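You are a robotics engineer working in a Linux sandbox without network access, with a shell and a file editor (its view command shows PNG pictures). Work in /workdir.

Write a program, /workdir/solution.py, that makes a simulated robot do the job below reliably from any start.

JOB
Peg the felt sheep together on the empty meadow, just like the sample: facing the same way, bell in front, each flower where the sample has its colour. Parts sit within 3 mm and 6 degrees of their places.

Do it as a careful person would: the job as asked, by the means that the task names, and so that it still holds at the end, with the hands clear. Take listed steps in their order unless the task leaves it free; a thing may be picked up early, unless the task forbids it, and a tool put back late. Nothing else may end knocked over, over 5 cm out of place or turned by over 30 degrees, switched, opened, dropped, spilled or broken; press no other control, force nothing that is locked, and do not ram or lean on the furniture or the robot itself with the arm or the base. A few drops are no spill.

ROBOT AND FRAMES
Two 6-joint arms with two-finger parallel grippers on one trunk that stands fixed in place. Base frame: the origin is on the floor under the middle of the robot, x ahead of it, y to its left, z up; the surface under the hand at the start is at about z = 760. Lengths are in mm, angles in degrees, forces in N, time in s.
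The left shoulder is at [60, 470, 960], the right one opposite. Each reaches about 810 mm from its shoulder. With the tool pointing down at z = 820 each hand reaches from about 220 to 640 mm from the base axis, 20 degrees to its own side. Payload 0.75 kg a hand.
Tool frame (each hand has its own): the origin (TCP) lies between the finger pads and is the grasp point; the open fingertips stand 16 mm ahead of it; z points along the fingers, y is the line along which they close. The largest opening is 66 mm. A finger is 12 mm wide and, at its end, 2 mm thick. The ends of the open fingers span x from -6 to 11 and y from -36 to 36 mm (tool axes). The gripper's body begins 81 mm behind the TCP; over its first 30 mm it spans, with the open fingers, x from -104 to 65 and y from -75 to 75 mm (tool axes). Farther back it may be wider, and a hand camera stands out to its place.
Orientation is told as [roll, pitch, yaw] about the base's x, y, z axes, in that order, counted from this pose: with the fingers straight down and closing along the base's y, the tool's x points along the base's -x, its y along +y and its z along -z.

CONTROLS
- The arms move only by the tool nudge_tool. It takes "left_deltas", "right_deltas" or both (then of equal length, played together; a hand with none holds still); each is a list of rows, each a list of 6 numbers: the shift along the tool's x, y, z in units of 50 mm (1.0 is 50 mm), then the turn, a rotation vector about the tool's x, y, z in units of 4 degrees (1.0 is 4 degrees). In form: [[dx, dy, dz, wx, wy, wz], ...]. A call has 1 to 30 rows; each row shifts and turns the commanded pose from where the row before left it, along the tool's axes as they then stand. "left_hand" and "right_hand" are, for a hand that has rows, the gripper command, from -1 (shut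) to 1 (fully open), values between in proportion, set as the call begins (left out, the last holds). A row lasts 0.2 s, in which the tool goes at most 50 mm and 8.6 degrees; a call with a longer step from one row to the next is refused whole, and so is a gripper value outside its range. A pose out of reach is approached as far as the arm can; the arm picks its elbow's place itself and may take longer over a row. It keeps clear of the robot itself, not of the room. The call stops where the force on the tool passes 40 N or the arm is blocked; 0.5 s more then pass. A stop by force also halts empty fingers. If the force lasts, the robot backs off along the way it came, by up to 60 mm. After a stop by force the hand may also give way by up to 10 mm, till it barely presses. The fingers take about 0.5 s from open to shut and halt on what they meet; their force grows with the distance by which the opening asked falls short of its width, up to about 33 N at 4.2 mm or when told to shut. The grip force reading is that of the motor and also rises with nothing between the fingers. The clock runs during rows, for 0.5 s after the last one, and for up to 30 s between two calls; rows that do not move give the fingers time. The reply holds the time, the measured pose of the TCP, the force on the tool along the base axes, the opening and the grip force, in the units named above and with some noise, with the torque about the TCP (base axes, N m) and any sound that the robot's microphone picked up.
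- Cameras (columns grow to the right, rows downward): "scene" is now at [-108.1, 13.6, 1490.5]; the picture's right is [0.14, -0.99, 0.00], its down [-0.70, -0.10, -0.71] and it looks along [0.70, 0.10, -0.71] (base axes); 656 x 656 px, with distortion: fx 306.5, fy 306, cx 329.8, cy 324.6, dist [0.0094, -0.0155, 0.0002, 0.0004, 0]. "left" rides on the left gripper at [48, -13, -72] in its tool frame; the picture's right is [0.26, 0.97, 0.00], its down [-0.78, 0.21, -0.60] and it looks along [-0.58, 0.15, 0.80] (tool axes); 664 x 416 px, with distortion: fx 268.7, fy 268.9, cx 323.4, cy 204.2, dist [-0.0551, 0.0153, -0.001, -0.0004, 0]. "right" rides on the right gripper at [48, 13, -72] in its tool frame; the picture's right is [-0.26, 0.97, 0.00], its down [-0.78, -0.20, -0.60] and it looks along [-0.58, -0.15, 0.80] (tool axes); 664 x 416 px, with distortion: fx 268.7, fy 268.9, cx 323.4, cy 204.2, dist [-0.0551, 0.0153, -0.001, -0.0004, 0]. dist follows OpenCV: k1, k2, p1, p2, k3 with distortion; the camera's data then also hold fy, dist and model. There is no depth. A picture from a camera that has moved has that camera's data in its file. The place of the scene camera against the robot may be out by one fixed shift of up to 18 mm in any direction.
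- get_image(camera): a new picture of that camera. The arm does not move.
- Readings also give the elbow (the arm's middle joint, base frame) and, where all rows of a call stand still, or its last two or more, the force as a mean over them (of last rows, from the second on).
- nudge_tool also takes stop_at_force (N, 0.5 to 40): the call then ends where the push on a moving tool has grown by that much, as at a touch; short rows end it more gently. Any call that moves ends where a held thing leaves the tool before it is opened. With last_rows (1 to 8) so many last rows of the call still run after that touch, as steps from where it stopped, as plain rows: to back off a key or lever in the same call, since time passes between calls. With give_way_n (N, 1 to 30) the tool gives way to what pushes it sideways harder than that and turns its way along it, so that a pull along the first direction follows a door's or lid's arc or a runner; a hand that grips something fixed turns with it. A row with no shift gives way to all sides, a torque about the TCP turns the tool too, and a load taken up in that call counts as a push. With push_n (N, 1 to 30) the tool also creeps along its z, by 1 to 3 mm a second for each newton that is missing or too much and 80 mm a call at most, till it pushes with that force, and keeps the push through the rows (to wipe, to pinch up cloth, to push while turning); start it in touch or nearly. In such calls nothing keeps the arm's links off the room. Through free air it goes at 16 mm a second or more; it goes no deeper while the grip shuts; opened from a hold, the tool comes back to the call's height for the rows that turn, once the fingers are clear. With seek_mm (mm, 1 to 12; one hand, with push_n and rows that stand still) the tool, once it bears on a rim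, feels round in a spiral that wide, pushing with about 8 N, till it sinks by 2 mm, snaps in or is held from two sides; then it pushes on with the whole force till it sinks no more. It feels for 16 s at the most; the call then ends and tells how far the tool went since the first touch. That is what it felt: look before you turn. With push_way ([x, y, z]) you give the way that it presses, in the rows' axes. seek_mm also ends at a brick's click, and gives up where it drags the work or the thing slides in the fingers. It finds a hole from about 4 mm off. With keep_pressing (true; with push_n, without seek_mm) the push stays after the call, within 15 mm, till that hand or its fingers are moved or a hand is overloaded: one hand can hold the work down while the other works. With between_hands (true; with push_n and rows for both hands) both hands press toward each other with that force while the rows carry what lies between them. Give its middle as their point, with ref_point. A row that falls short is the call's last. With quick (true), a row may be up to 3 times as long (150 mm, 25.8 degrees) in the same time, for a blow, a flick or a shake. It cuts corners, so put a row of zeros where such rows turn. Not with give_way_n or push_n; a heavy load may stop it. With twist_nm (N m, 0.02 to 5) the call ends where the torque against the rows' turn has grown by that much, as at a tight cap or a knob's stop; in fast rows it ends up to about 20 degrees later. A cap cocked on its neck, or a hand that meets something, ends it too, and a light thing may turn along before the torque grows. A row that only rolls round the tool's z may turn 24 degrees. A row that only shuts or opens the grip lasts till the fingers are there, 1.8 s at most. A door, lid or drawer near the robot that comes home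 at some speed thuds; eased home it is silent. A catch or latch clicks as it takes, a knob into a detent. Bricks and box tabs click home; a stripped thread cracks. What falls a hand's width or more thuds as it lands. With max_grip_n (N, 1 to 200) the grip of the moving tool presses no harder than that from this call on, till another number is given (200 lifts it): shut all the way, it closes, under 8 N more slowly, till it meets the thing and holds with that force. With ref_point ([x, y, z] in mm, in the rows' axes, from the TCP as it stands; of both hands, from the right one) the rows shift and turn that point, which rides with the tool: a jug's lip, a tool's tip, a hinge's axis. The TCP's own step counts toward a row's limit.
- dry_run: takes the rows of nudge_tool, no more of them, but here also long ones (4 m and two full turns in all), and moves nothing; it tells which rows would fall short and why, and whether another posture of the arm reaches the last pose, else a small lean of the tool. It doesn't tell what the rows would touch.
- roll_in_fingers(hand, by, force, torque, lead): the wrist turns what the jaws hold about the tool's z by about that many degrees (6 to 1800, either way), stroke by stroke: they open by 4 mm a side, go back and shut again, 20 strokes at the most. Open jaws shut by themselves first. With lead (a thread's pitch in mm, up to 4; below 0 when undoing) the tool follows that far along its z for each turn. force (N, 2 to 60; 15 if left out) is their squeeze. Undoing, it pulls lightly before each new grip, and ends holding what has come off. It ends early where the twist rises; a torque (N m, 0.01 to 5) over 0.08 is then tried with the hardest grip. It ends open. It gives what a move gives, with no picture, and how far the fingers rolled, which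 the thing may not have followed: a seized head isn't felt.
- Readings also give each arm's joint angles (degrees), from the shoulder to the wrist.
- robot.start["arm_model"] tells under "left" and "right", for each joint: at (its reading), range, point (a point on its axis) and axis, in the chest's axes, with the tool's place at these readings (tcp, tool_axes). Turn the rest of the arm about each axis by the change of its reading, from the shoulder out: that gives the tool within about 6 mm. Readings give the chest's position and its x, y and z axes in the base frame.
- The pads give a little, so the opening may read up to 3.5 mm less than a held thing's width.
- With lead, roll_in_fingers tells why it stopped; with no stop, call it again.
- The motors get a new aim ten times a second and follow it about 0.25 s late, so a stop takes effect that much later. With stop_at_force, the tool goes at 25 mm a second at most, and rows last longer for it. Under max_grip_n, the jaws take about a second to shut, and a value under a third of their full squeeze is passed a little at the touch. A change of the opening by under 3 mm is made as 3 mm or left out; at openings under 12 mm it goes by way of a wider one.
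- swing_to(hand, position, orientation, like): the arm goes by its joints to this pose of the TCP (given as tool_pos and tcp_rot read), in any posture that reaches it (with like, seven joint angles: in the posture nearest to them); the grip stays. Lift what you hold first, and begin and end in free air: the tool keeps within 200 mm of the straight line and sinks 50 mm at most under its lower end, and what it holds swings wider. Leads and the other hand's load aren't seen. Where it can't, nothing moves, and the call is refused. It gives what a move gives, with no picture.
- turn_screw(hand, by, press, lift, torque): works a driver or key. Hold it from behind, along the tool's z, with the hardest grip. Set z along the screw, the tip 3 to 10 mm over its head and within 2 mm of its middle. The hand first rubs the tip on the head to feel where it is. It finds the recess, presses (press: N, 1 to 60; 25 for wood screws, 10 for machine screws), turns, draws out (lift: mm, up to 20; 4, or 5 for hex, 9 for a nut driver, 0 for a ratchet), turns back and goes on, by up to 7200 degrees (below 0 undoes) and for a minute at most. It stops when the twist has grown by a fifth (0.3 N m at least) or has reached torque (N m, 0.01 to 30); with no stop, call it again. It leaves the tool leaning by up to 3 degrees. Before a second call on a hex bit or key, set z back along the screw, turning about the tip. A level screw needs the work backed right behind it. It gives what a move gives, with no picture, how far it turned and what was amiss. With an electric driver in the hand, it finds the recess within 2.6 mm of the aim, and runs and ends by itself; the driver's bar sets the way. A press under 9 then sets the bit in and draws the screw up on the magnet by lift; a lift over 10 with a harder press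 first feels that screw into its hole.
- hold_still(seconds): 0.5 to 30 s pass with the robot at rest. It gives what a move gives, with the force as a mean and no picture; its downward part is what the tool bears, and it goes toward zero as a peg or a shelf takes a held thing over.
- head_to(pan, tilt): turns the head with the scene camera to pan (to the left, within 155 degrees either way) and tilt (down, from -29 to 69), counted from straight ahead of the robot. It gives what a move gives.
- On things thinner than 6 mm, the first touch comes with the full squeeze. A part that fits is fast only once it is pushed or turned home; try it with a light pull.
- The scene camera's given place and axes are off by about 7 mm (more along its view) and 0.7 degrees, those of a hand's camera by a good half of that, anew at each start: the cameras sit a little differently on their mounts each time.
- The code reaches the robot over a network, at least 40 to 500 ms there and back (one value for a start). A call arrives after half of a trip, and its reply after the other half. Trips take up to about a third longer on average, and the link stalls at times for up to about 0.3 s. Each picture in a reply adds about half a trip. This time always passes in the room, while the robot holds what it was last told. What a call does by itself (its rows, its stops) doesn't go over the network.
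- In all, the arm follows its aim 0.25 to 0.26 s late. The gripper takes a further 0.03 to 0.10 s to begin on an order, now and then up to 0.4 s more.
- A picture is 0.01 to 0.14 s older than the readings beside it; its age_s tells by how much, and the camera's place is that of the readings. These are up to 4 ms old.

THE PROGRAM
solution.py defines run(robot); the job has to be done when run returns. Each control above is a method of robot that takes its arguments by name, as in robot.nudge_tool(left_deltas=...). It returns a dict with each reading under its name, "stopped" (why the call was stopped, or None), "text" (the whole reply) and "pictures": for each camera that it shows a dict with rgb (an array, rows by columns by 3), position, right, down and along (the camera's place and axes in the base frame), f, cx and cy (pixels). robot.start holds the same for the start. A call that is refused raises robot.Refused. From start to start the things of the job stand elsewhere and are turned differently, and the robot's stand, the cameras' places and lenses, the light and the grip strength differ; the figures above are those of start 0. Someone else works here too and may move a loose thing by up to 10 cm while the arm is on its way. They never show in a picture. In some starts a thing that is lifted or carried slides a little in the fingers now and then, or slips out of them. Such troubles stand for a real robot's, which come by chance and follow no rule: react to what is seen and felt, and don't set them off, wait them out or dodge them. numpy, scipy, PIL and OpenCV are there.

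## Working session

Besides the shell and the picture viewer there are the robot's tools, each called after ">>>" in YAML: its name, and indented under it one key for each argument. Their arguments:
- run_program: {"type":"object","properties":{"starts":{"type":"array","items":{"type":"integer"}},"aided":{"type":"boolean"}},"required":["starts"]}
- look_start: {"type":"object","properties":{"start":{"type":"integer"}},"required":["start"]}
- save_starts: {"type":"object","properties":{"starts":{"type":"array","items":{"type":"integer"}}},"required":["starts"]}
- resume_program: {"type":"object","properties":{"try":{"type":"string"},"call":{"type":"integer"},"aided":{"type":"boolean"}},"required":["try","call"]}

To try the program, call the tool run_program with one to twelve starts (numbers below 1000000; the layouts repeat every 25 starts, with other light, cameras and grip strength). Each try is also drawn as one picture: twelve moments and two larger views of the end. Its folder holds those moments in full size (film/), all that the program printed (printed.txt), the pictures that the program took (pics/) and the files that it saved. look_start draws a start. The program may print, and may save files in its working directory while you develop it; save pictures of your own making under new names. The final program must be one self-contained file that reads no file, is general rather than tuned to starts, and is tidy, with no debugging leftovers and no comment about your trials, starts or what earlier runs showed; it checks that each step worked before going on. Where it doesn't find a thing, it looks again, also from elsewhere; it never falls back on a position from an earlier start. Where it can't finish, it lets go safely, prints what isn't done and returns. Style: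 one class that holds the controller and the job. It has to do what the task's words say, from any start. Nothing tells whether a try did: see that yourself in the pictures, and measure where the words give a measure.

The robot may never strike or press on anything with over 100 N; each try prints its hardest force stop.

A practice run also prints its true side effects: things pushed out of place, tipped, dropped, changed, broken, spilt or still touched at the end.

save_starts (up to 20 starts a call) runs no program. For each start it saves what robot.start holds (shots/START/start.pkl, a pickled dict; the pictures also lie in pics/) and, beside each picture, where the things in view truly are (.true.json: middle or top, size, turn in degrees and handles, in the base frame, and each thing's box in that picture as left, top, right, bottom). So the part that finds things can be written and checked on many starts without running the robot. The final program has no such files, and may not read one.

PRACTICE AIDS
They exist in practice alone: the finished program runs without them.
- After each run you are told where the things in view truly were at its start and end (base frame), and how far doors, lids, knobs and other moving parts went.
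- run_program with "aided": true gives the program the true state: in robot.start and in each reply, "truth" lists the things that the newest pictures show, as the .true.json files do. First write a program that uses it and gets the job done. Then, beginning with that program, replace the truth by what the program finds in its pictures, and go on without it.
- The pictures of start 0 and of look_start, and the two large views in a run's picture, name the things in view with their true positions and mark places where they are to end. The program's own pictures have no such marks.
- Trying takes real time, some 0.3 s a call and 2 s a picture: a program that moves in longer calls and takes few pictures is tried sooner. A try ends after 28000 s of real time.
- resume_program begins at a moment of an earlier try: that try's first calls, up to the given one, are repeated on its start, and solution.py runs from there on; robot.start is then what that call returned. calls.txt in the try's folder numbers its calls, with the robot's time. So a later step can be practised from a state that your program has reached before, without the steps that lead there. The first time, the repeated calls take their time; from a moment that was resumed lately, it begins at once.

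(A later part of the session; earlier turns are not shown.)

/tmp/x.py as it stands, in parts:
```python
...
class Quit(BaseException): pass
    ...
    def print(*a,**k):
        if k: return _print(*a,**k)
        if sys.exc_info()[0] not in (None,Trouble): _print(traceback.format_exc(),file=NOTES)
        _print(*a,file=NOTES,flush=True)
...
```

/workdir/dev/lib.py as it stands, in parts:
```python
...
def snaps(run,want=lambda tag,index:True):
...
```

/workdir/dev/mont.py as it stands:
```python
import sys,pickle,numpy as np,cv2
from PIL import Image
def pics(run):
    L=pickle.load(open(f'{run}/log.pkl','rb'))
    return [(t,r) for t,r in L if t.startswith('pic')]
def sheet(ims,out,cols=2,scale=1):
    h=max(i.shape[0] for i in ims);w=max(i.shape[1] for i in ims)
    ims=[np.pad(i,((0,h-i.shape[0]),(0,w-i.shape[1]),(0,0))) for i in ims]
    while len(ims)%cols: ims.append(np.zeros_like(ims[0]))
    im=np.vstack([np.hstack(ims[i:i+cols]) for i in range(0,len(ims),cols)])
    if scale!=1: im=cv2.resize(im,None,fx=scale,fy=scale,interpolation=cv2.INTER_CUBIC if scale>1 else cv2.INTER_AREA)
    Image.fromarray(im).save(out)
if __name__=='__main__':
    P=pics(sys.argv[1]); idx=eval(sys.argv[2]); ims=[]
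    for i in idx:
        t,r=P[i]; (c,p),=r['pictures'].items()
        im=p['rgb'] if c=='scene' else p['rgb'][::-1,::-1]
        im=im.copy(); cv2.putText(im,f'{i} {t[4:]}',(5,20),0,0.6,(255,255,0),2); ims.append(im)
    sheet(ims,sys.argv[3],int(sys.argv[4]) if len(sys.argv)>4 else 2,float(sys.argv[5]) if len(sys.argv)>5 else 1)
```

>>> run_program:
  starts: [50,51,53,54,57,58,59,61,62,68,70,71]
  aided: true

```text
start 50: the program ran to its end; ended at 1858 s after 719 calls; force stops 0; side effects: none; picture: runs/031_start50/film.png
truly, at the start (base frame, mm): green meadow base middle [534.0, -56.0, 770.0], turned 136.0 degrees; black sheep leg middle [460.0, 104.0, 792.0], turned -135.0 degrees; black sheep leg middle [489.0, 76.0, 792.0], turned -135.0 degrees; black sheep leg middle [433.0, 77.0, 792.0], turned -135.0 degrees; black sheep leg middle [462.0, 49.0, 792.0], turned -135.0 degrees; yellow felt flower middle [347.0, -9.0, 785.0], turned -135.0 degrees; pink felt flower middle [377.0, 21.0, 785.0], turned -135.0 degrees; blue felt flower middle [375.0, -37.0, 785.0], turned -135.0 degrees; orange felt flower middle [405.0, -8.0, 785.0], turned -135.0 degrees; woolly sheep body middle [606.0, 47.0, 796.0], turned 158.0 degrees; red bell collar middle [313.0, -58.0, 764.0], turned 144.0 degrees; black sheep head middle [416.0, -115.0, 777.0], turned 145.0 degrees; black sheep ear middle [525.0, 167.0, 764.0], turned -151.0 degrees; black sheep ear middle [590.0, 193.0, 764.0], turned -115.0 degrees; cream wool tuft middle [563.0, 128.0, 774.0], turned 61.0 degrees; cream wool tuft middle [498.0, -168.0, 774.0], turned -28.0 degrees
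truly, at the end (base frame, mm): green meadow base middle [533.0, -50.0, 770.0], turned 138.0 degrees; black sheep leg middle [511.0, -34.0, 794.0], turned -169.0 degrees; black sheep leg middle [539.0, -60.0, 794.0], turned -145.0 degrees; yellow felt flower middle [582.0, -78.0, 787.0], turned 139.0 degrees; pink felt flower middle [574.0, -40.0, 787.0], turned 139.0 degrees; blue felt flower middle [548.0, -13.0, 787.0], turned 142.0 degrees; orange felt flower middle [514.0, 0.0, 787.0], turned -101.0 degrees; woolly sheep body middle [518.0, -55.0, 846.0], turned 140.0 degrees; red bell collar middle [542.0, -76.0, 861.0], turned 140.0 degrees; black sheep head middle [547.0, -81.0, 883.0], turned 140.0 degrees; black sheep ear middle [522.0, -89.0, 895.0], turned 142.0 degrees; black sheep ear middle [551.0, -55.0, 895.0], turned -42.0 degrees; cream wool tuft middle [548.0, -81.0, 901.0], turned 95.0 degrees; cream wool tuft middle [493.0, -34.0, 856.0], turned 6.0 degrees; walnut peg block middle [432.0, 45.0, 767.0], turned -135.0 degrees; finished sample sheep middle [674.0, -261.0, 837.0], turned -125.0 degrees

start 51: the program ran to its end; ended at 1608 s after 693 calls; force stops 0; side effects: none; picture: runs/031_start51/film.png
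truly, at the start (base frame, mm): green meadow base middle [581.0, -22.0, 770.0], turned -126.0 degrees; black sheep leg middle [464.0, 97.0, 792.0], turned -139.0 degrees; black sheep leg middle [490.0, 66.0, 792.0], turned -139.0 degrees; black sheep leg middle [435.0, 72.0, 792.0], turned -139.0 degrees; black sheep leg middle [461.0, 41.0, 792.0], turned -139.0 degrees; yellow felt flower middle [343.0, -8.0, 785.0], turned -139.0 degrees; pink felt flower middle [374.0, 20.0, 785.0], turned -139.0 degrees; blue felt flower middle [369.0, -38.0, 785.0], turned -139.0 degrees; orange felt flower middle [401.0, -11.0, 785.0], turned -139.0 degrees; woolly sheep body middle [487.0, -194.0, 796.0], turned -141.0 degrees; red bell collar middle [456.0, -79.0, 764.0], turned -167.0 degrees; black sheep head middle [294.0, -46.0, 777.0], turned -55.0 degrees; black sheep ear middle [576.0, 210.0, 764.0], turned -28.0 degrees; black sheep ear middle [587.0, -173.0, 764.0], turned -53.0 degrees; cream wool tuft middle [636.0, 176.0, 774.0], turned -77.0 degrees; cream wool tuft middle [422.0, -119.0, 774.0], turned 74.0 degrees
truly, at the end (base frame, mm): green meadow base middle [578.0, -20.0, 770.0], turned -122.0 degrees; black sheep leg middle [566.0, -45.0, 794.0], turned 175.0 degrees; black sheep leg middle [587.0, -13.0, 794.0], turned -100.0 degrees; black sheep leg middle [606.0, -24.0, 794.0], turned -129.0 degrees; yellow felt flower middle [597.0, 32.0, 787.0], turned 175.0 degrees; pink felt flower middle [562.0, 19.0, 787.0], turned 175.0 degrees; blue felt flower middle [539.0, -12.0, 787.0], turned 179.0 degrees; orange felt flower middle [531.0, -48.0, 787.0], turned 179.0 degrees; woolly sheep body middle [586.0, -35.0, 846.0], turned -121.0 degrees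; red bell collar middle [602.0, -7.0, 861.0], turned -122.0 degrees; black sheep head middle [605.0, -2.0, 883.0], turned -119.0 degrees; black sheep ear middle [618.0, -24.0, 895.0], turned -118.0 degrees; black sheep ear middle [579.0, -2.0, 895.0], turned 59.0 degrees; cream wool tuft middle [606.0, 0.0, 901.0], turned -49.0 degrees; cream wool tuft middle [569.0, -63.0, 856.0], turned 30.0 degrees; walnut peg block middle [431.0, 43.0, 767.0], turned -138.0 degrees

start 53: the program ran to its end; ended at 2730 s after 990 calls; force stops 0; side effects: none; picture: runs/031_start53/film.png
truly, at the start (base frame, mm): green meadow base middle [575.0, -43.0, 770.0], turned -147.0 degrees; black sheep leg middle [482.0, 142.0, 792.0], turned -132.0 degrees; black sheep leg middle [511.0, 115.0, 792.0], turned -132.0 degrees; black sheep leg middle [456.0, 114.0, 792.0], turned -132.0 degrees; black sheep leg middle [486.0, 87.0, 792.0], turned -132.0 degrees; yellow felt flower middle [375.0, 23.0, 785.0], turned -132.0 degrees; pink felt flower middle [403.0, 54.0, 785.0], turned -132.0 degrees; blue felt flower middle [405.0, -4.0, 785.0], turned -132.0 degrees; orange felt flower middle [433.0, 28.0, 785.0], turned -132.0 degrees; woolly sheep body middle [485.0, -189.0, 796.0], turned -136.0 degrees; red bell collar middle [368.0, -56.0, 764.0], turned -47.0 degrees; black sheep head middle [412.0, -123.0, 777.0], turned 72.0 degrees; black sheep ear middle [470.0, -94.0, 764.0], turned -139.0 degrees; black sheep ear middle [488.0, 22.0, 764.0], turned 124.0 degrees; cream wool tuft middle [664.0, 36.0, 774.0], turned 173.0 degrees; cream wool tuft middle [547.0, -233.0, 774.0], turned 92.0 degrees
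truly, at the end (base frame, mm): green meadow base middle [579.0, -36.0, 770.0], turned -147.0 degrees; black sheep leg middle [558.0, -53.0, 794.0], turned -72.0 degrees; black sheep leg middle [590.0, -33.0, 794.0], turned -161.0 degrees; yellow felt flower middle [618.0, 4.0, 787.0], turned -81.0 degrees; pink felt flower middle [580.0, 5.0, 788.0], turned -148.0 degrees; blue felt flower middle [547.0, -12.0, 787.0], turned 156.0 degrees; orange felt flower middle [526.0, -41.0, 787.0], turned -146.0 degrees; woolly sheep body middle [580.0, -53.0, 846.0], turned -146.0 degrees; red bell collar middle [606.0, -35.0, 861.0], turned -145.0 degrees; black sheep head middle [412.0, -123.0, 777.0], turned 72.0 degrees; black sheep ear middle [470.0, -94.0, 764.0], turned -139.0 degrees; black sheep ear middle [488.0, 22.0, 764.0], turned 124.0 degrees; cream wool tuft middle [553.0, -71.0, 856.0], turned 80.0 degrees; walnut peg block middle [454.0, 83.0, 767.0], turned -132.0 degrees; finished sample sheep middle [674.0, -287.0, 837.0], turned -100.0 degrees

start 54: the program ran to its end; ended at 1828 s after 726 calls; force stops 0; side effects: none; picture: runs/031_start54/film.png
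truly, at the start (base frame, mm): green meadow base middle [553.0, -30.0, 770.0], turned -131.0 degrees; black sheep leg middle [460.0, 104.0, 792.0], turned -135.0 degrees; black sheep leg middle [489.0, 76.0, 792.0], turned -135.0 degrees; black sheep leg middle [433.0, 77.0, 792.0], turned -135.0 degrees; black sheep leg middle [462.0, 49.0, 792.0], turned -135.0 degrees; yellow felt flower middle [347.0, -9.0, 785.0], turned -135.0 degrees; pink felt flower middle [377.0, 21.0, 785.0], turned -135.0 degrees; blue felt flower middle [375.0, -37.0, 785.0], turned -135.0 degrees; orange felt flower middle [405.0, -8.0, 785.0], turned -135.0 degrees; woolly sheep body middle [516.0, -191.0, 796.0], turned -137.0 degrees; red bell collar middle [444.0, -137.0, 764.0], turned 119.0 degrees; black sheep head middle [355.0, -109.0, 777.0], turned -159.0 degrees; black sheep ear middle [519.0, 190.0, 764.0], turned -86.0 degrees; black sheep ear middle [601.0, 86.0, 764.0], turned 17.0 degrees; cream wool tuft middle [530.0, 82.0, 774.0], turned -80.0 degrees; cream wool tuft middle [593.0, 178.0, 774.0], turned 88.0 degrees
truly, at the end (base frame, mm): green meadow base middle [555.0, -25.0, 770.0], turned -129.0 degrees; black sheep leg middle [564.0, -18.0, 794.0], turned -54.0 degrees; black sheep leg middle [540.0, -48.0, 794.0], turned -84.0 degrees; black sheep leg middle [581.0, -32.0, 794.0], turned -165.0 degrees; yellow felt flower middle [580.0, 23.0, 788.0], turned -135.0 degrees; pink felt flower middle [543.0, 16.0, 787.0], turned -69.0 degrees; blue felt flower middle [516.0, -11.0, 787.0], turned 173.0 degrees; orange felt flower middle [505.0, -46.0, 787.0], turned 173.0 degrees; woolly sheep body middle [560.0, -40.0, 846.0], turned -129.0 degrees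; red bell collar middle [579.0, -15.0, 861.0], turned -129.0 degrees; black sheep head middle [584.0, -10.0, 883.0], turned -127.0 degrees; black sheep ear middle [594.0, -34.0, 895.0], turned -125.0 degrees; black sheep ear middle [558.0, -7.0, 895.0], turned 52.0 degrees; cream wool tuft middle [585.0, -9.0, 901.0], turned -59.0 degrees; cream wool tuft middle [538.0, -67.0, 856.0], turned 36.0 degrees; walnut peg block middle [430.0, 45.0, 767.0], turned -135.0 degrees

start 57: the program ran to its end; ended at 2411 s after 835 calls; force stops 0; side effects: none; picture: runs/031_start57/film.png
truly, at the start (base frame, mm): green meadow base middle [430.0, -23.0, 770.0], turned -107.0 degrees; black sheep leg middle [252.0, -1.0, 792.0], turned -90.0 degrees; black sheep leg middle [292.0, -1.0, 792.0], turned -90.0 degrees; black sheep leg middle [252.0, -39.0, 792.0], turned -90.0 degrees; black sheep leg middle [292.0, -39.0, 792.0], turned -90.0 degrees; yellow felt flower middle [252.0, -161.0, 785.0], turned -90.0 degrees; pink felt flower middle [252.0, -119.0, 785.0], turned -90.0 degrees; blue felt flower middle [292.0, -161.0, 785.0], turned -90.0 degrees; orange felt flower middle [292.0, -119.0, 785.0], turned -90.0 degrees; woolly sheep body middle [539.0, -224.0, 796.0], turned -36.0 degrees; red bell collar middle [219.0, -241.0, 764.0], turned -162.0 degrees; black sheep head middle [361.0, -189.0, 777.0], turned -81.0 degrees; black sheep ear middle [391.0, 173.0, 764.0], turned 6.0 degrees; black sheep ear middle [277.0, -220.0, 764.0], turned -121.0 degrees; cream wool tuft middle [254.0, 153.0, 774.0], turned 124.0 degrees; cream wool tuft middle [334.0, 102.0, 774.0], turned -21.0 degrees
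truly, at the end (base frame, mm): green meadow base middle [427.0, -24.0, 770.0], turned -106.0 degrees; black sheep leg middle [423.0, -51.0, 794.0], turned -47.0 degrees; black sheep leg middle [433.0, -14.0, 794.0], turned -45.0 degrees; black sheep leg middle [455.0, -20.0, 794.0], turned -61.0 degrees; yellow felt flower middle [430.0, 31.0, 787.0], turned -160.0 degrees; pink felt flower middle [400.0, 8.0, 787.0], turned -44.0 degrees; blue felt flower middle [387.0, -28.0, 787.0], turned -103.0 degrees; orange felt flower middle [390.0, -64.0, 787.0], turned -164.0 degrees; woolly sheep body middle [438.0, -36.0, 846.0], turned -106.0 degrees; red bell collar middle [447.0, -5.0, 861.0], turned -106.0 degrees; black sheep head middle [449.0, 1.0, 883.0], turned -105.0 degrees; black sheep ear middle [424.0, -6.0, 895.0], turned 74.0 degrees; black sheep ear middle [467.0, -18.0, 895.0], turned -103.0 degrees; cream wool tuft middle [429.0, -68.0, 856.0], turned 94.0 degrees; cream wool tuft middle [449.0, 2.0, 901.0], turned -95.0 degrees; punch cap middle [539.0, 373.0, 775.0], turned -85.0 degrees

start 58: the program ran to its end; ended at 2541 s after 1011 calls; force stops 0; side effects: none; picture: runs/031_start58/film.png
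truly, at the start (base frame, mm): green meadow base middle [570.0, -53.0, 770.0], turned -132.0 degrees; black sheep leg middle [460.0, 104.0, 792.0], turned -135.0 degrees; black sheep leg middle [489.0, 76.0, 792.0], turned -135.0 degrees; black sheep leg middle [433.0, 77.0, 792.0], turned -135.0 degrees; black sheep leg middle [462.0, 49.0, 792.0], turned -135.0 degrees; yellow felt flower middle [347.0, -9.0, 785.0], turned -135.0 degrees; pink felt flower middle [377.0, 21.0, 785.0], turned -135.0 degrees; blue felt flower middle [375.0, -37.0, 785.0], turned -135.0 degrees; orange felt flower middle [405.0, -8.0, 785.0], turned -135.0 degrees; woolly sheep body middle [493.0, -208.0, 796.0], turned 134.0 degrees; red bell collar middle [671.0, 92.0, 764.0], turned -79.0 degrees; black sheep head middle [408.0, -160.0, 777.0], turned 132.0 degrees; black sheep ear middle [549.0, 205.0, 764.0], turned 159.0 degrees; black sheep ear middle [602.0, 87.0, 764.0], turned 36.0 degrees; cream wool tuft middle [415.0, -83.0, 774.0], turned -72.0 degrees; cream wool tuft middle [519.0, 33.0, 774.0], turned -15.0 degrees
truly, at the end (base frame, mm): green meadow base middle [576.0, -43.0, 770.0], turned -134.0 degrees; black sheep leg middle [559.0, -64.0, 794.0], turned 142.0 degrees; black sheep leg middle [575.0, -80.0, 794.0], turned -135.0 degrees; black sheep leg middle [585.0, -37.0, 794.0], turned -161.0 degrees; black sheep leg middle [601.0, -53.0, 794.0], turned -172.0 degrees; yellow felt flower middle [605.0, 4.0, 787.0], turned -74.0 degrees; pink felt flower middle [567.0, -1.0, 787.0], turned 171.0 degrees; blue felt flower middle [538.0, -27.0, 787.0], turned 168.0 degrees; orange felt flower middle [524.0, -60.0, 787.0], turned 167.0 degrees; woolly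 sheep body middle [579.0, -59.0, 846.0], turned -134.0 degrees; red bell collar middle [601.0, -36.0, 861.0], turned -133.0 degrees; black sheep head middle [606.0, -31.0, 883.0], turned -132.0 degrees; black sheep ear middle [580.0, -26.0, 895.0], turned 48.0 degrees; black sheep ear middle [614.0, -55.0, 895.0], turned -129.0 degrees; cream wool tuft middle [557.0, -83.0, 856.0], turned -99.0 degrees; cream wool tuft middle [607.0, -30.0, 901.0], turned 5.0 degrees

start 59: the program ran to its end; ended at 1857 s after 779 calls; force stops 0; side effects: none; picture: runs/031_start59/film.png
truly, at the start (base frame, mm): green meadow base middle [588.0, -15.0, 770.0], turned -140.0 degrees; black sheep leg middle [496.0, 139.0, 792.0], turned -135.0 degrees; black sheep leg middle [524.0, 111.0, 792.0], turned -135.0 degrees; black sheep leg middle [469.0, 112.0, 792.0], turned -135.0 degrees; black sheep leg middle [497.0, 84.0, 792.0], turned -135.0 degrees; yellow felt flower middle [383.0, 26.0, 785.0], turned -135.0 degrees; pink felt flower middle [412.0, 56.0, 785.0], turned -135.0 degrees; blue felt flower middle [411.0, -2.0, 785.0], turned -135.0 degrees; orange felt flower middle [441.0, 28.0, 785.0], turned -135.0 degrees; woolly sheep body middle [529.0, -169.0, 796.0], turned -134.0 degrees; red bell collar middle [428.0, -134.0, 764.0], turned -136.0 degrees; black sheep head middle [345.0, -30.0, 777.0], turned 32.0 degrees; black sheep ear middle [657.0, 247.0, 764.0], turned -95.0 degrees; black sheep ear middle [743.0, 193.0, 764.0], turned -12.0 degrees; cream wool tuft middle [686.0, 134.0, 774.0], turned -22.0 degrees; cream wool tuft middle [388.0, -61.0, 774.0], turned -147.0 degrees
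truly, at the end (base frame, mm): green meadow base middle [579.0, -13.0, 770.0], turned -141.0 degrees; black sheep leg middle [589.0, -8.0, 794.0], turned -86.0 degrees; black sheep leg middle [560.0, -32.0, 794.0], turned 176.0 degrees; black sheep leg middle [604.0, -26.0, 794.0], turned -161.0 degrees; yellow felt flower middle [614.0, 30.0, 787.0], turned -140.0 degrees; pink felt flower middle [576.0, 30.0, 787.0], turned -143.0 degrees; blue felt flower middle [544.0, 8.0, 787.0], turned 159.0 degrees; orange felt flower middle [526.0, -23.0, 787.0], turned -138.0 degrees; woolly sheep body middle [581.0, -28.0, 846.0], turned -143.0 degrees; red bell collar middle [606.0, -9.0, 861.0], turned -145.0 degrees; black sheep head middle [612.0, -5.0, 883.0], turned -143.0 degrees; black sheep ear middle [615.0, -31.0, 895.0], turned -141.0 degrees; black sheep ear middle [588.0, 5.0, 895.0], turned 36.0 degrees; cream wool tuft middle [613.0, -4.0, 901.0], turned -21.0 degrees; cream wool tuft middle [555.0, -48.0, 856.0], turned -85.0 degrees; walnut peg block middle [468.0, 80.0, 767.0], turned -135.0 degrees

start 61: the program ran to its end; ended at 3776 s after 1343 calls; force stops 0; side effects: none; picture: runs/031_start61/film.png
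truly, at the start (base frame, mm): green meadow base middle [607.0, 26.0, 770.0], turned -47.0 degrees; black sheep leg middle [438.0, 104.0, 792.0], turned -139.0 degrees; black sheep leg middle [464.0, 74.0, 792.0], turned -139.0 degrees; black sheep leg middle [409.0, 79.0, 792.0], turned -139.0 degrees; black sheep leg middle [436.0, 49.0, 792.0], turned -139.0 degrees; yellow felt flower middle [317.0, -1.0, 785.0], turned -139.0 degrees; pink felt flower middle [349.0, 26.0, 785.0], turned -139.0 degrees; blue felt flower middle [344.0, -32.0, 785.0], turned -139.0 degrees; orange felt flower middle [375.0, -4.0, 785.0], turned -139.0 degrees; woolly sheep body middle [522.0, -212.0, 796.0], turned -100.0 degrees; red bell collar middle [470.0, -38.0, 764.0], turned 141.0 degrees; black sheep head middle [358.0, -123.0, 777.0], turned 134.0 degrees; black sheep ear middle [600.0, -90.0, 764.0], turned -116.0 degrees; black sheep ear middle [679.0, 168.0, 764.0], turned -99.0 degrees; cream wool tuft middle [588.0, -155.0, 774.0], turned -127.0 degrees; cream wool tuft middle [438.0, -158.0, 774.0], turned 179.0 degrees
truly, at the end (base frame, mm): green meadow base middle [605.0, 29.0, 770.0], turned -45.0 degrees; black sheep leg middle [642.0, 28.0, 794.0], turned -91.0 degrees; black sheep leg middle [599.0, 39.0, 794.0], turned -180.0 degrees; black sheep leg middle [627.0, 12.0, 794.0], turned -31.0 degrees; black sheep leg middle [615.0, 55.0, 794.0], turned -58.0 degrees; yellow felt flower middle [559.0, 60.0, 787.0], turned -45.0 degrees; pink felt flower middle [564.0, 22.0, 787.0], turned -48.0 degrees; blue felt flower middle [588.0, -7.0, 787.0], turned 140.0 degrees; orange felt flower middle [621.0, -22.0, 787.0], turned 131.0 degrees; woolly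 sheep body middle [620.0, 33.0, 846.0], turned -45.0 degrees; red bell collar middle [597.0, 56.0, 861.0], turned -45.0 degrees; black sheep head middle [593.0, 61.0, 883.0], turned -46.0 degrees; black sheep ear middle [365.0, -125.0, 766.0], turned -82.0 degrees; black sheep ear middle [691.0, 78.0, 766.0], turned -36.0 degrees; cream wool tuft middle [417.0, -93.0, 774.0], turned -121.0 degrees; cream wool tuft middle [643.0, 10.0, 856.0], turned 90.0 degrees

start 62: the program ran to its end; ended at 3632 s after 1326 calls; force stops 0; side effects: none; picture: runs/031_start62/film.png
truly, at the start (base frame, mm): green meadow base middle [552.0, -106.0, 770.0], turned -135.0 degrees; black sheep leg middle [441.0, 26.0, 792.0], turned -136.0 degrees; black sheep leg middle [469.0, -3.0, 792.0], turned -136.0 degrees; black sheep leg middle [414.0, 0.0, 792.0], turned -136.0 degrees; black sheep leg middle [441.0, -29.0, 792.0], turned -136.0 degrees; yellow felt flower middle [325.0, -85.0, 785.0], turned -136.0 degrees; pink felt flower middle [356.0, -55.0, 785.0], turned -136.0 degrees; blue felt flower middle [353.0, -113.0, 785.0], turned -136.0 degrees; orange felt flower middle [383.0, -84.0, 785.0], turned -136.0 degrees; woolly sheep body middle [510.0, -269.0, 796.0], turned 27.0 degrees; red bell collar middle [587.0, 103.0, 764.0], turned -34.0 degrees; black sheep head middle [439.0, -205.0, 777.0], turned -151.0 degrees; black sheep ear middle [493.0, -43.0, 764.0], turned 122.0 degrees; black sheep ear middle [685.0, 160.0, 764.0], turned 161.0 degrees; cream wool tuft middle [638.0, 25.0, 774.0], turned -115.0 degrees; cream wool tuft middle [426.0, -130.0, 774.0], turned -81.0 degrees
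truly, at the end (base frame, mm): green meadow base middle [552.0, -106.0, 770.0], turned -136.0 degrees; black sheep leg middle [535.0, -126.0, 794.0], turned 148.0 degrees; black sheep leg middle [550.0, -142.0, 794.0], turned -180.0 degrees; black sheep leg middle [578.0, -117.0, 794.0], turned -122.0 degrees; black sheep leg middle [563.0, -101.0, 794.0], turned -144.0 degrees; yellow felt flower middle [583.0, -60.0, 787.0], turned 164.0 degrees; pink felt flower middle [546.0, -64.0, 787.0], turned 166.0 degrees; blue felt flower middle [516.0, -88.0, 787.0], turned -75.0 degrees; orange felt flower middle [502.0, -121.0, 788.0], turned 162.0 degrees; woolly sheep body middle [556.0, -121.0, 846.0], turned -137.0 degrees; red bell collar middle [579.0, -100.0, 861.0], turned -137.0 degrees; black sheep head middle [584.0, -95.0, 883.0], turned -137.0 degrees; black sheep ear middle [590.0, -120.0, 895.0], turned -134.0 degrees; black sheep ear middle [559.0, -88.0, 895.0], turned 42.0 degrees; cream wool tuft middle [584.0, -94.0, 901.0], turned -91.0 degrees; cream wool tuft middle [531.0, -144.0, 856.0], turned -28.0 degrees

start 68: the program ran to its end; ended at 1433 s after 521 calls; force stops 0; side effects: none; picture: runs/031_start68/film.png
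truly, at the start (base frame, mm): green meadow base middle [492.0, 45.0, 770.0], turned -101.0 degrees; black sheep leg middle [302.0, 49.0, 792.0], turned -90.0 degrees; black sheep leg middle [342.0, 49.0, 792.0], turned -90.0 degrees; black sheep leg middle [302.0, 11.0, 792.0], turned -90.0 degrees; black sheep leg middle [342.0, 11.0, 792.0], turned -90.0 degrees; yellow felt flower middle [302.0, -111.0, 785.0], turned -90.0 degrees; pink felt flower middle [302.0, -69.0, 785.0], turned -90.0 degrees; blue felt flower middle [342.0, -111.0, 785.0], turned -90.0 degrees; orange felt flower middle [342.0, -69.0, 785.0], turned -90.0 degrees; woolly sheep body middle [449.0, -135.0, 796.0], turned -90.0 degrees; red bell collar middle [534.0, -116.0, 764.0], turned 15.0 degrees; black sheep head middle [455.0, 246.0, 777.0], turned 61.0 degrees; black sheep ear middle [390.0, 31.0, 764.0], turned -167.0 degrees; black sheep ear middle [283.0, 84.0, 773.0], turned -45.0 degrees; cream wool tuft middle [645.0, -131.0, 774.0], turned 91.0 degrees; cream wool tuft middle [389.0, -128.0, 774.0], turned -119.0 degrees
truly, at the end (base frame, mm): green meadow base middle [482.0, 57.0, 770.0], turned -101.0 degrees; black sheep leg middle [501.0, 25.0, 794.0], turned -26.0 degrees; black sheep leg middle [514.0, 48.0, 785.0], turned -56.0 degrees; black sheep leg middle [479.0, 31.0, 794.0], turned -178.0 degrees; black sheep leg middle [509.0, 63.0, 794.0], turned -68.0 degrees; yellow felt flower middle [481.0, 112.0, 787.0], turned -99.0 degrees; pink felt flower middle [453.0, 87.0, 787.0], turned -102.0 degrees; blue felt flower middle [441.0, 52.0, 788.0], turned 20.0 degrees; orange felt flower middle [448.0, 15.0, 787.0], turned -101.0 degrees; woolly sheep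 body middle [449.0, -135.0, 796.0], turned -90.0 degrees; red bell collar middle [534.0, -116.0, 764.0], turned 15.0 degrees; black sheep head middle [455.0, 246.0, 777.0], turned 61.0 degrees; black sheep ear middle [390.0, 31.0, 764.0], turned -167.0 degrees; black sheep ear middle [264.0, 100.0, 770.0], turned 153.0 degrees; cream wool tuft middle [645.0, -131.0, 774.0], turned 91.0 degrees; cream wool tuft middle [389.0, -128.0, 774.0], turned -119.0 degrees

start 70: the program ran to its end; ended at 2305 s after 929 calls; force stops 0; side effects: none; picture: runs/031_start70/film.png
truly, at the start (base frame, mm): green meadow base middle [576.0, -121.0, 770.0], turned 47.0 degrees; black sheep leg middle [494.0, 38.0, 792.0], turned -139.0 degrees; black sheep leg middle [520.0, 8.0, 792.0], turned -139.0 degrees; black sheep leg middle [465.0, 13.0, 792.0], turned -139.0 degrees; black sheep leg middle [491.0, -17.0, 792.0], turned -139.0 degrees; yellow felt flower middle [373.0, -67.0, 785.0], turned -139.0 degrees; pink felt flower middle [405.0, -39.0, 785.0], turned -139.0 degrees; blue felt flower middle [399.0, -97.0, 785.0], turned -139.0 degrees; orange felt flower middle [431.0, -70.0, 785.0], turned -139.0 degrees; woolly sheep body middle [576.0, -336.0, 796.0], turned -46.0 degrees; red bell collar middle [508.0, -261.0, 764.0], turned 104.0 degrees; black sheep head middle [393.0, -184.0, 777.0], turned -148.0 degrees; black sheep ear middle [430.0, 56.0, 764.0], turned 108.0 degrees; black sheep ear middle [578.0, 101.0, 764.0], turned -168.0 degrees; cream wool tuft middle [312.0, -86.0, 774.0], turned 128.0 degrees; cream wool tuft middle [361.0, -144.0, 774.0], turned 154.0 degrees
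truly, at the end (base frame, mm): green meadow base middle [579.0, -119.0, 770.0], turned 49.0 degrees; black sheep leg middle [553.0, -110.0, 794.0], turned 153.0 degrees; black sheep leg middle [570.0, -125.0, 794.0], turned 176.0 degrees; black sheep leg middle [578.0, -82.0, 794.0], turned -160.0 degrees; black sheep leg middle [594.0, -96.0, 794.0], turned -127.0 degrees; yellow felt flower middle [553.0, -167.0, 787.0], turned 51.0 degrees; pink felt flower middle [589.0, -160.0, 787.0], turned 169.0 degrees; blue felt flower middle [617.0, -134.0, 787.0], turned 171.0 degrees; orange felt flower middle [630.0, -99.0, 787.0], turned 170.0 degrees; woolly sheep body middle [575.0, -103.0, 846.0], turned 48.0 degrees; red bell collar middle [554.0, -127.0, 861.0], turned 48.0 degrees; black sheep head middle [550.0, -132.0, 883.0], turned 49.0 degrees; black sheep ear middle [575.0, -137.0, 895.0], turned -133.0 degrees; black sheep ear middle [541.0, -108.0, 895.0], turned 51.0 degrees; cream wool tuft middle [494.0, -152.0, 773.0], turned 61.0 degrees; cream wool tuft middle [597.0, -79.0, 856.0], turned -111.0 degrees

start 71: the program ran to its end; ended at 2043 s after 792 calls; force stops 0; side effects: none; picture: runs/031_start71/film.png
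truly, at the start (base frame, mm): green meadow base middle [580.0, -86.0, 770.0], turned -147.0 degrees; black sheep leg middle [460.0, 33.0, 792.0], turned -135.0 degrees; black sheep leg middle [489.0, 5.0, 792.0], turned -135.0 degrees; black sheep leg middle [433.0, 6.0, 792.0], turned -135.0 degrees; black sheep leg middle [462.0, -22.0, 792.0], turned -135.0 degrees; yellow felt flower middle [347.0, -80.0, 785.0], turned -135.0 degrees; pink felt flower middle [377.0, -50.0, 785.0], turned -135.0 degrees; blue felt flower middle [375.0, -108.0, 785.0], turned -135.0 degrees; orange felt flower middle [405.0, -78.0, 785.0], turned -135.0 degrees; woolly sheep body middle [548.0, -312.0, 796.0], turned -47.0 degrees; red bell collar middle [459.0, -148.0, 764.0], turned -73.0 degrees; black sheep head middle [648.0, 47.0, 777.0], turned 140.0 degrees; black sheep ear middle [565.0, 166.0, 764.0], turned -178.0 degrees; black sheep ear middle [510.0, 127.0, 764.0], turned -34.0 degrees; cream wool tuft middle [509.0, -231.0, 774.0], turned -37.0 degrees; cream wool tuft middle [302.0, -113.0, 774.0], turned -106.0 degrees
truly, at the end (base frame, mm): green meadow base middle [576.0, -84.0, 770.0], turned -147.0 degrees; black sheep leg middle [586.0, -80.0, 794.0], turned -170.0 degrees; black sheep leg middle [599.0, -99.0, 794.0], turned -138.0 degrees; black sheep leg middle [567.0, -120.0, 794.0], turned -74.0 degrees; black sheep leg middle [555.0, -102.0, 794.0], turned -125.0 degrees; yellow felt flower middle [614.0, -44.0, 787.0], turned -82.0 degrees; pink felt flower middle [576.0, -42.0, 787.0], turned -81.0 degrees; blue felt flower middle [543.0, -60.0, 787.0], turned 156.0 degrees; orange felt flower middle [522.0, -90.0, 787.0], turned 156.0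 degrees; woolly sheep body middle [577.0, -100.0, 846.0], turned -145.0 degrees; red bell collar middle [603.0, -82.0, 861.0], turned -146.0 degrees; black sheep head middle [608.0, -78.0, 883.0], turned -144.0 degrees; black sheep ear middle [610.0, -104.0, 895.0], turned -143.0 degrees; black sheep ear middle [584.0, -68.0, 895.0], turned 35.0 degrees; cream wool tuft middle [550.0, -119.0, 856.0], turned -16.0 degrees; cream wool tuft middle [609.0, -78.0, 901.0], turned -174.0 degrees
```

```bash
cd /workdir; cp -r src /tmp/src_031; python3 dev/fin.py 031; for r in runs/031_*; do echo "== $r $(tail -1 $r/notes.txt)"; grep -h "^TROUBLE\|Error\|QUIT\|not done\|STRAIGHTEN$" $r/notes.txt | sed 's/ @.*advance/ @/; s/TROUBLE the//' | cut -c1-90 | uniq -c | tr -s ' ' | tr '\n' ';'; echo; done
```

```text
031 50 e(-18,36,95|4,8) e(-17,-8,95|0,8) h(-31,14,83|2,0) t(-32,13,1|0) t(40,15,56|0) c(-24,13,61|2,0) b(8,14,46|2,0) legs 0000 fl 0000
031 51 e(-18,36,95|4,8) e(-16,-9,95|1,8) h(-30,13,83|3,0) t(-32,13,1|0) t(41,15,56|0) c(-24,13,61|0,0) b(8,15,46|1,0) legs 1100 fl 0000
031 53 t(41,15,56|0) c(-23,14,61|2,0) b(8,15,46|1,0) legs 1100 fl 0050
031 54 e(-18,36,95|4,8) e(-16,-9,95|1,8) h(-30,13,83|2,0) t(-31,13,1|0) t(43,13,56|9) c(-23,12,61|0,0) b(9,13,46|0,0) legs 0110 fl 0500
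031 57 e(-16,-8,95|0,8) e(-17,37,95|3,8) h(-30,14,83|1,0) t(42,14,56|0) t(-31,14,1|0) c(-24,14,61|0,0) b(9,14,46|0,0) legs 0001 fl 0000
031 58 e(-15,-9,95|2,8) e(-18,36,95|5,8) h(-29,13,83|2,0) t(42,14,56|0) t(-31,13,1|0) c(-22,13,61|1,0) b(9,13,46|0,0) legs 0000 fl 0000
031 59 e(-17,37,95|0,8) e(-18,-8,95|-3,8) h(-31,15,83|-2,0) t(-32,14,1|0) t(41,12,56|0) c(-24,14,61|-4,0) b(8,13,46|-2,0) legs 0001 fl 0000
031 61 h(-31,14,83|-1,0) t(40,13,56|0) c(-25,13,61|0,0) b(8,13,46|0,0) legs 1010 fl 0000
031 62 e(-18,36,95|2,8) e(-18,-8,95|-2,8) h(-31,14,83|-1,0) t(-31,14,1|0) t(42,13,56|0) c(-24,14,61|-1,0) b(8,14,46|-1,0) legs 0000 fl 5000
031 68 legs 09000 fl 0005
031 70 e(-16,-9,95|-2,8) e(-17,36,95|2,8) h(-29,13,83|0,0) t(42,13,56|0) c(-22,14,61|-1,0) b(9,14,46|-1,0) legs 0000 fl 0000
031 71 e(-18,35,95|4,8) e(-15,-9,95|2,8) h(-30,12,83|3,0) t(41,15,56|0) t(-31,13,1|0) c(-24,13,61|1,0) b(8,14,46|2,0) legs 0100 fl 0000
== runs/031_start50 END 1858.0 2146.1284070014954

== runs/031_start51 END 1608.0 1843.4266483783722

== runs/031_start53 END 2730.1 2513.1075875759125
 1 collar part does not sit well @; 3 TROUBLE no collar part is in reach @; 1 not done: collar, head, ear, ear, tuft;
== runs/031_start54 END 1827.4 2171.7441353797913

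== runs/031_start57 END 2411.3 2483.2972943782806
 1 body part is not where it should be @ _run_module_as_main _run_code <module> take_stock i; 1 TROUBLE no body part is in reach @; 1 fingers missed the collar part @ pick take;
== runs/031_start58 END 2541.3 2832.3685717582703
 1 leg part slipped out of the fingers @ pick take lift straight follow drive; 1 left arm was stopped: out of reach @ pick close_in edge follow drive; 1 fingers missed the ear part @ pick take; 1 ear part sits badly in the fingers @ put_down insert tool seating;
== runs/031_start59 END 1857.0 2205.6487381458282

== runs/031_start61 END 3776.0 3972.4240283966064
 1 body part does not go in @ put_down insert; 1 tuft part is not where it should be @ pick find_again; 1 right arm cannot make a fine move here @ put_down insert sink press fine_path; 1 ear part sits badly in the fingers @ put_down insert; 1 ear part is not seen where it should be @ put_down insert measure; 1 ear part sits badly in the fingers @ put_down insert tool seating; 1 ear part slipped out of the fingers @ review let_go put_away put_down lay travel follow d; 1 fingers missed the ear part @ pick take; 1 left arm was stopped: out of reach @ _run_code <module> review overview travel follow dri; 1 QUIT;
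== runs/031_start62 END 3631.9 3812.9186379909515
 1 ear part sits badly in the fingers @ put_down insert tool seating; 5 tuft part sits badly in the fingers @ put_down insert tool seating;
== runs/031_start68 END 1432.7 1321.1711223125458
 1 leg part slipped out of the fingers @ put_down insert travel follow drive; 3 TROUBLE no leg part is in reach @; 1 not done: leg, body, tuft, collar, head, ear, ear, tuft;
== runs/031_start70 END 2305.2 3050.394119501114
 3 fingers missed the ear part @ pick take;
== runs/031_start71 END 2042.9 2466.990790128708
```

```bash
cd /workdir && awk '/SEAT collar/{f=1} f' runs/031_start53/notes.txt | grep -v "^   edge\|PRESS" | cut -c1-190 | head -40; echo; awk '/SEAT tuft 14/{f=1} f' runs/031_start70/notes.txt | grep -v "^   edge" | cut -c1-190 | head -40
```

```text
[t1036 c473] SEAT collar 10 try 1
[t1036 c473]  pick collar right lean 35/35 w 30.0 cost 4.4  [374. -59. 760.]
  spot r 0.89 m 0.98 n 128 [ 1.1  0.8  2.1  0.1  0.2 -1.6]
  spot r 0.89 m 0.96 n 141 [ 0.5 -0.2  0.3 -0.2 -0.4  0. ]
[t1067 c486]   grip 28.8 5.2 F [-2.0, -0.4, 0.5] q [  41.   56.   62.   32.   80. -118.]
  hold [-0.2  0.1  0.5  0.1  0.2 -0.1] 28.8
  onward 3.1 False
[t1091 c495]   meas w 0.75 m 0.98 n 194 seat [ 0.7  2.2  2.  -0.7  0.   1.7] hand [-0.   0.   0.3  1.   0.2  0.6] rel [ 2.1  1.9  8.1 -0.1  0.2 -2.8]
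[t1115 c503]   meas w 0.75 m 0.97 n 226 seat [ 0.  -0.  -0.9  0.3 -0.3  0.2] hand [-0.8 -0.3  1.5 -1.  -1.  -1.3] rel [-0.3 -0.8  4.3 -0.3  0.4  1.5] apart 108
[t1121 c507]   meas w 0.79 m 0.99 n 150 seat [ 0.5  0.1 -0.4 -0.4 -0.   0. ] hand [ 0.4  0.2 -0.8  0.8  0.5  1.1] rel [-0.5  0.   0.7 -0.3  0.1  0.2]
   SINK [ 1.   5.  24.7] [0.4 0.3 0.7] False
[t1139 c514]   meas w 0.74 m 0.98 n 225 seat [-0.1  0.  -0.   0.7 -0.  -0.3] hand [-0.2 -0.1  0.4 -0.2 -0.2 -0. ] rel [-1.6 -0.3  6.7  0.1  0.2  0.6] apart 108
[t1146 c518]   meas w 0.74 m 0.91 n 194 seat [-0.5  0.1  0.2 -0.8 -0.3  0.7] hand [ 0.2  0.1 -0.5 -0.4  0.3 -0.4] rel [ 0.6  0.2 -6.2 -0.4 -1.8  0.8]
[t1150 c521]   meas w 0.74 m 0.83 n 142 seat [ 0.8  0.7 -1.2  0.4  0.2 -0.2] hand [-0.2 -0.1  0.6 -2.4 -0.7 -3.5] rel [ -0.8  -0.2 -22.7  -0.3  -1.5   4.6]
   SINK [ 2.2  5.  24.6] [  0.8   0.5 -22.6] True
[t1159 c527]   meas w 0.62 m 0.90 n 154 seat [ 0.   0.2 -3.6  0.7 -0.4 -0. ] rel [-0.4 -0.3  3.8 -0.  -0.5  1.9]
  DONE collar [3.8 2. ] m 0.90
TROUBLE the collar part does not sit well @ _run_module_as_main _run_code <module> advance
the collar part does not sit well; looking again
[t1159 c527] LETGO {'left': (65.6, False), 'right': (65.8, False)}
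[t1466 c620] STOCK ##########..... [('tuft', np.float64(0.5))] missing ['collar']
  sway 1.8 [ 0.9 -0.5 -0.3  0.3 -0.1  1.7] true [([580.0, -53.0, 846.0], -146.0, 0)] [([579.0, -36.0, 770.0], -147.0, 0)]
[t1466 c620] SEAT collar 10 try 2
TROUBLE no collar part is in reach @ _run_module_as_main _run_code <module> advance
no collar part is in reach; looking again
[t1466 c620] LETGO {'left': (65.6, False), 'right': (65.8, False)}
[t1787 c713] STOCK ##########..... [('tuft', np.float64(0.5))] missing ['collar']
  sway 2.1 [ 1.  -0.6 -0.2  0.1 -0.1  1.8] true [([580.0, -53.0, 846.0], -146.0, 0)] [([579.0, -36.0, 770.0], -147.0, 0)]
[t1787 c713] SEAT collar 10 try 5
TROUBLE no collar part is in reach @ _run_module_as_main _run_code <module> advance
no collar part is in reach; looking again
[t1787 c713] LETGO {'left': (65.6, False), 'right': (65.8, False)}
[t2108 c804] STOCK ##########..... [('tuft', np.float64(0.49))] missing ['collar']
  sway 2.0 [ 1.  -0.6 -0.3  0.1 -0.1  1.7] true [([580.0, -53.0, 846.0], -146.0, 0)] [([579.0, -36.0, 770.0], -147.0, 0)]
[t2108 c804] SEAT collar 10 try 8
TROUBLE no collar part is in reach @ _run_module_as_main _run_code <module> advance
no collar part is in reach; looking again
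[t2108 c804] LETGO {'left': (65.6, False), 'right': (65.8, False)}
[t2417 c896] STOCK ##########..... [('tuft', np.float64(0.49))] missing ['collar']
  sway 2.1 [ 1.  -0.6 -0.2  0.1 -0.   2. ] true [([580.0, -53.0, 846.0], -146.0, 0)] [([579.0, -36.0, 770.0], -147.0, 0)]

[t2117 c852] SEAT tuft 14 try 1
[t2117 c852]  pick tuft right lean 25/25 w 19.4 cost 1.5  [308. -88. 760.]
  spot r 0.38 m 0.56 n 55 [-3.3 13.7 -0.1  0.4 -0.4  0.4]
  again tuft r 0.46 upset True tilt 70 [-20.3  19.3   3.   25.3  66.9 -35.5] true [([306.0, -72.0, 769.0], 163.0, 77), ([596.0, -79.0, 856.0], -111.0, 0)]
  moved
[t2134 c857] SEAT tuft 14 try 2
[t2134 c857]  pick tuft right lean 35/35 w 19.4 cost 2.0  [284. -55. 763.]
  spot r 0.42 m 0.73 n 57 [ 1.  -1.2  0.4 -0.  -0.  -0. ]
  spot r 0.38 m 0.73 n 74 [ 0.7 -0.   0.1  0.  -0.  -0. ]
[t2152 c866]   grip 19.7 5.6 F [-0.8, -1.4, 1.6] q [43. 40. 93. 45. 55. 61.]
[t2153 c867]   grip 19.0 22.5 F [-0.5, -0.5, 0.4] q [43. 40. 93. 45. 55. 61.]
  hold [ 1.6 -0.1  0.6 -0.2 -1.   0.3] 19.0
  onward 1.1 False
[t2178 c877]   meas w 0.77 m 0.63 n 112 seat [-0.8  1.1  1.   0.   0.1  0.3] hand [ 0.9  0.   0.4  0.2 -4.4 -0.2] rel [ 2.  -1.4  7.3  0.2 -4.6 14.5]
[t2191 c883]   meas w 0.80 m 0.58 n 136 seat [-0.1 -0.4  0.2 -0.1 -0.   0.1] hand [ 1.1  0.1  0.6 -1.6 -2.2  1. ] rel [-0.3  1.5  3.4  2.2 -1.9 15.3] apart 55
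   PRESS tuft [1. 5.] [ 1.1  1.4 -5.4] F [2.1, 2.4, 0.5] sag [ 0.  -1.6  0.3  0.2 -1.  -0.1]
[t2197 c887]   meas w 0.77 m 0.80 n 72 seat [-0.1  0.2  0.  -0.1  0.1  0. ] hand [ -1.   -0.1  -1.1   0.1 -17.5  -0. ] rel [  7.6   1.2  -2.8   4.2 -19.   14.8]
   SINK [ 1.  5. 13.] [ 4.2  6.5 -2.8] False
[t2214 c895]   meas w 0.79 m 0.62 n 110 seat [ 0.2 -0.7  0.4 -0.   0.2 -0. ] hand [-0.3  0.  -1.5  0.2 -0.7 -0.1] rel [ 1.2 -1.1  6.7 -0.6 -1.2 15. ] apart 74
   PRESS tuft [2.2 5. ] [-0.9  0.4 -9.1] F [3.4, 2.2, 0.1] sag [ 0.  -1.9  1.2 -0.  -1.2  0. ]
[t2221 c899]   meas w 0.84 m 0.86 n 61 seat [-0.3 -0.  -0.2  0.2 -0.1  0.2] hand [0.1 0.2 0.3 0.1 0.5 0.1] rel [-0.1  0.9 -9.3  0.2  1.1 14.8]
   SINK [2.2 5.  8.7] [-0.8  0.5 -9.3] True
[t2229 c905]   meas w 0.81 m 0.37 n 77 seat [ 1.   0.1 -0.1 -0.3  0.1  0.5] rel [ 2.5 -0.3  3.  -0.   0.  14.6]
  DONE tuft [3.3 0. ] m 0.37
[t2229 c905] LETGO {'left': (65.6, False), 'right': (66.0, False)}
[t2289 c927] STOCK ############### [] missing []
  sway 1.0 [ 0.1 -0.7 -0.2  0.4  0.7  0.5] true [([575.0, -103.0, 846.0], 48.0, 0)] [([579.0, -119.0, 770.0], 49.0, 0)]
[t2289 c927] LETGO {'left': (65.6, False), 'right': (66.0, False)}
the sheep is finished
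END 2305.2 3050.394119501114
```

```bash
cd /workdir && cat dev/v1.py dev/v2.py | head -50
```

```text
exec(open('dev/lib.py').read())
S=snaps(sys.argv[1],lambda t,i:eval(sys.argv[2]))
a=int(sys.argv[3]) if len(sys.argv)>3 else 0;b=int(sys.argv[4]) if len(sys.argv)>4 else 999
print(len(S),[(s.tag,s.views[0].index) for s in S[a:b]])
snapsheet(S[a:b],'v_a.png',cols=6,mm=int(sys.argv[5]) if len(sys.argv)>5 else 80,px=250,raw=len(sys.argv)>6)
exec(open('dev/lib.py').read())
S=[]
for a in sys.argv[2:]:
    run,lo,hi=a.split(':')
    S+=snaps(run,lambda t,i:int(lo)<=i<=int(hi))
print([(s.tag,s.views[0].index) for s in S])
snapsheet(S,'v_a.png',cols=4,mm=int(sys.argv[1]),px=340)
```

```bash
cd /workdir && python3 dev/v2.py 90 031_start70:144:152 031_start53:107:112 2>&1 | tail -3; python3 - <<'EOF'
exec(open('/workdir/dev/lib.py').read())
for run in ('031_start70','031_start53'):
    S=snaps(run,lambda t,i:True);print([(s.tag,s.views[0].index) for s in S[-8:]])
EOF
```

```text
[('meas body', 145), ('left body', 147), ('spot tuft', 149), ('spot tuft', 150), ('hold tuft', 151), ('meas tuft', 152), ('meas leg', 107), ('meas leg', 109), ('meas leg', 111)]
[('spot tuft', 283), ('hold tuft', 284), ('meas tuft', 285), ('meas tuft', 288), ('meas tuft', 290), ('meas tuft', 293), ('meas tuft', 295), ('left tuft', 297)]
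[('hold collar', 180), ('meas collar', 181), ('meas collar', 184), ('meas collar', 186), ('meas collar', 189), ('meas collar', 191), ('meas collar', 193), ('left collar', 195)]
```

```bash
cd /workdir && python3 dev/v2.py 80 031_start70:290:297 031_start53:195:195 2>&1 | tail -3
```

```text
[('meas tuft', 290), ('meas tuft', 293), ('meas tuft', 295), ('left tuft', 297), ('left collar', 195)]
```

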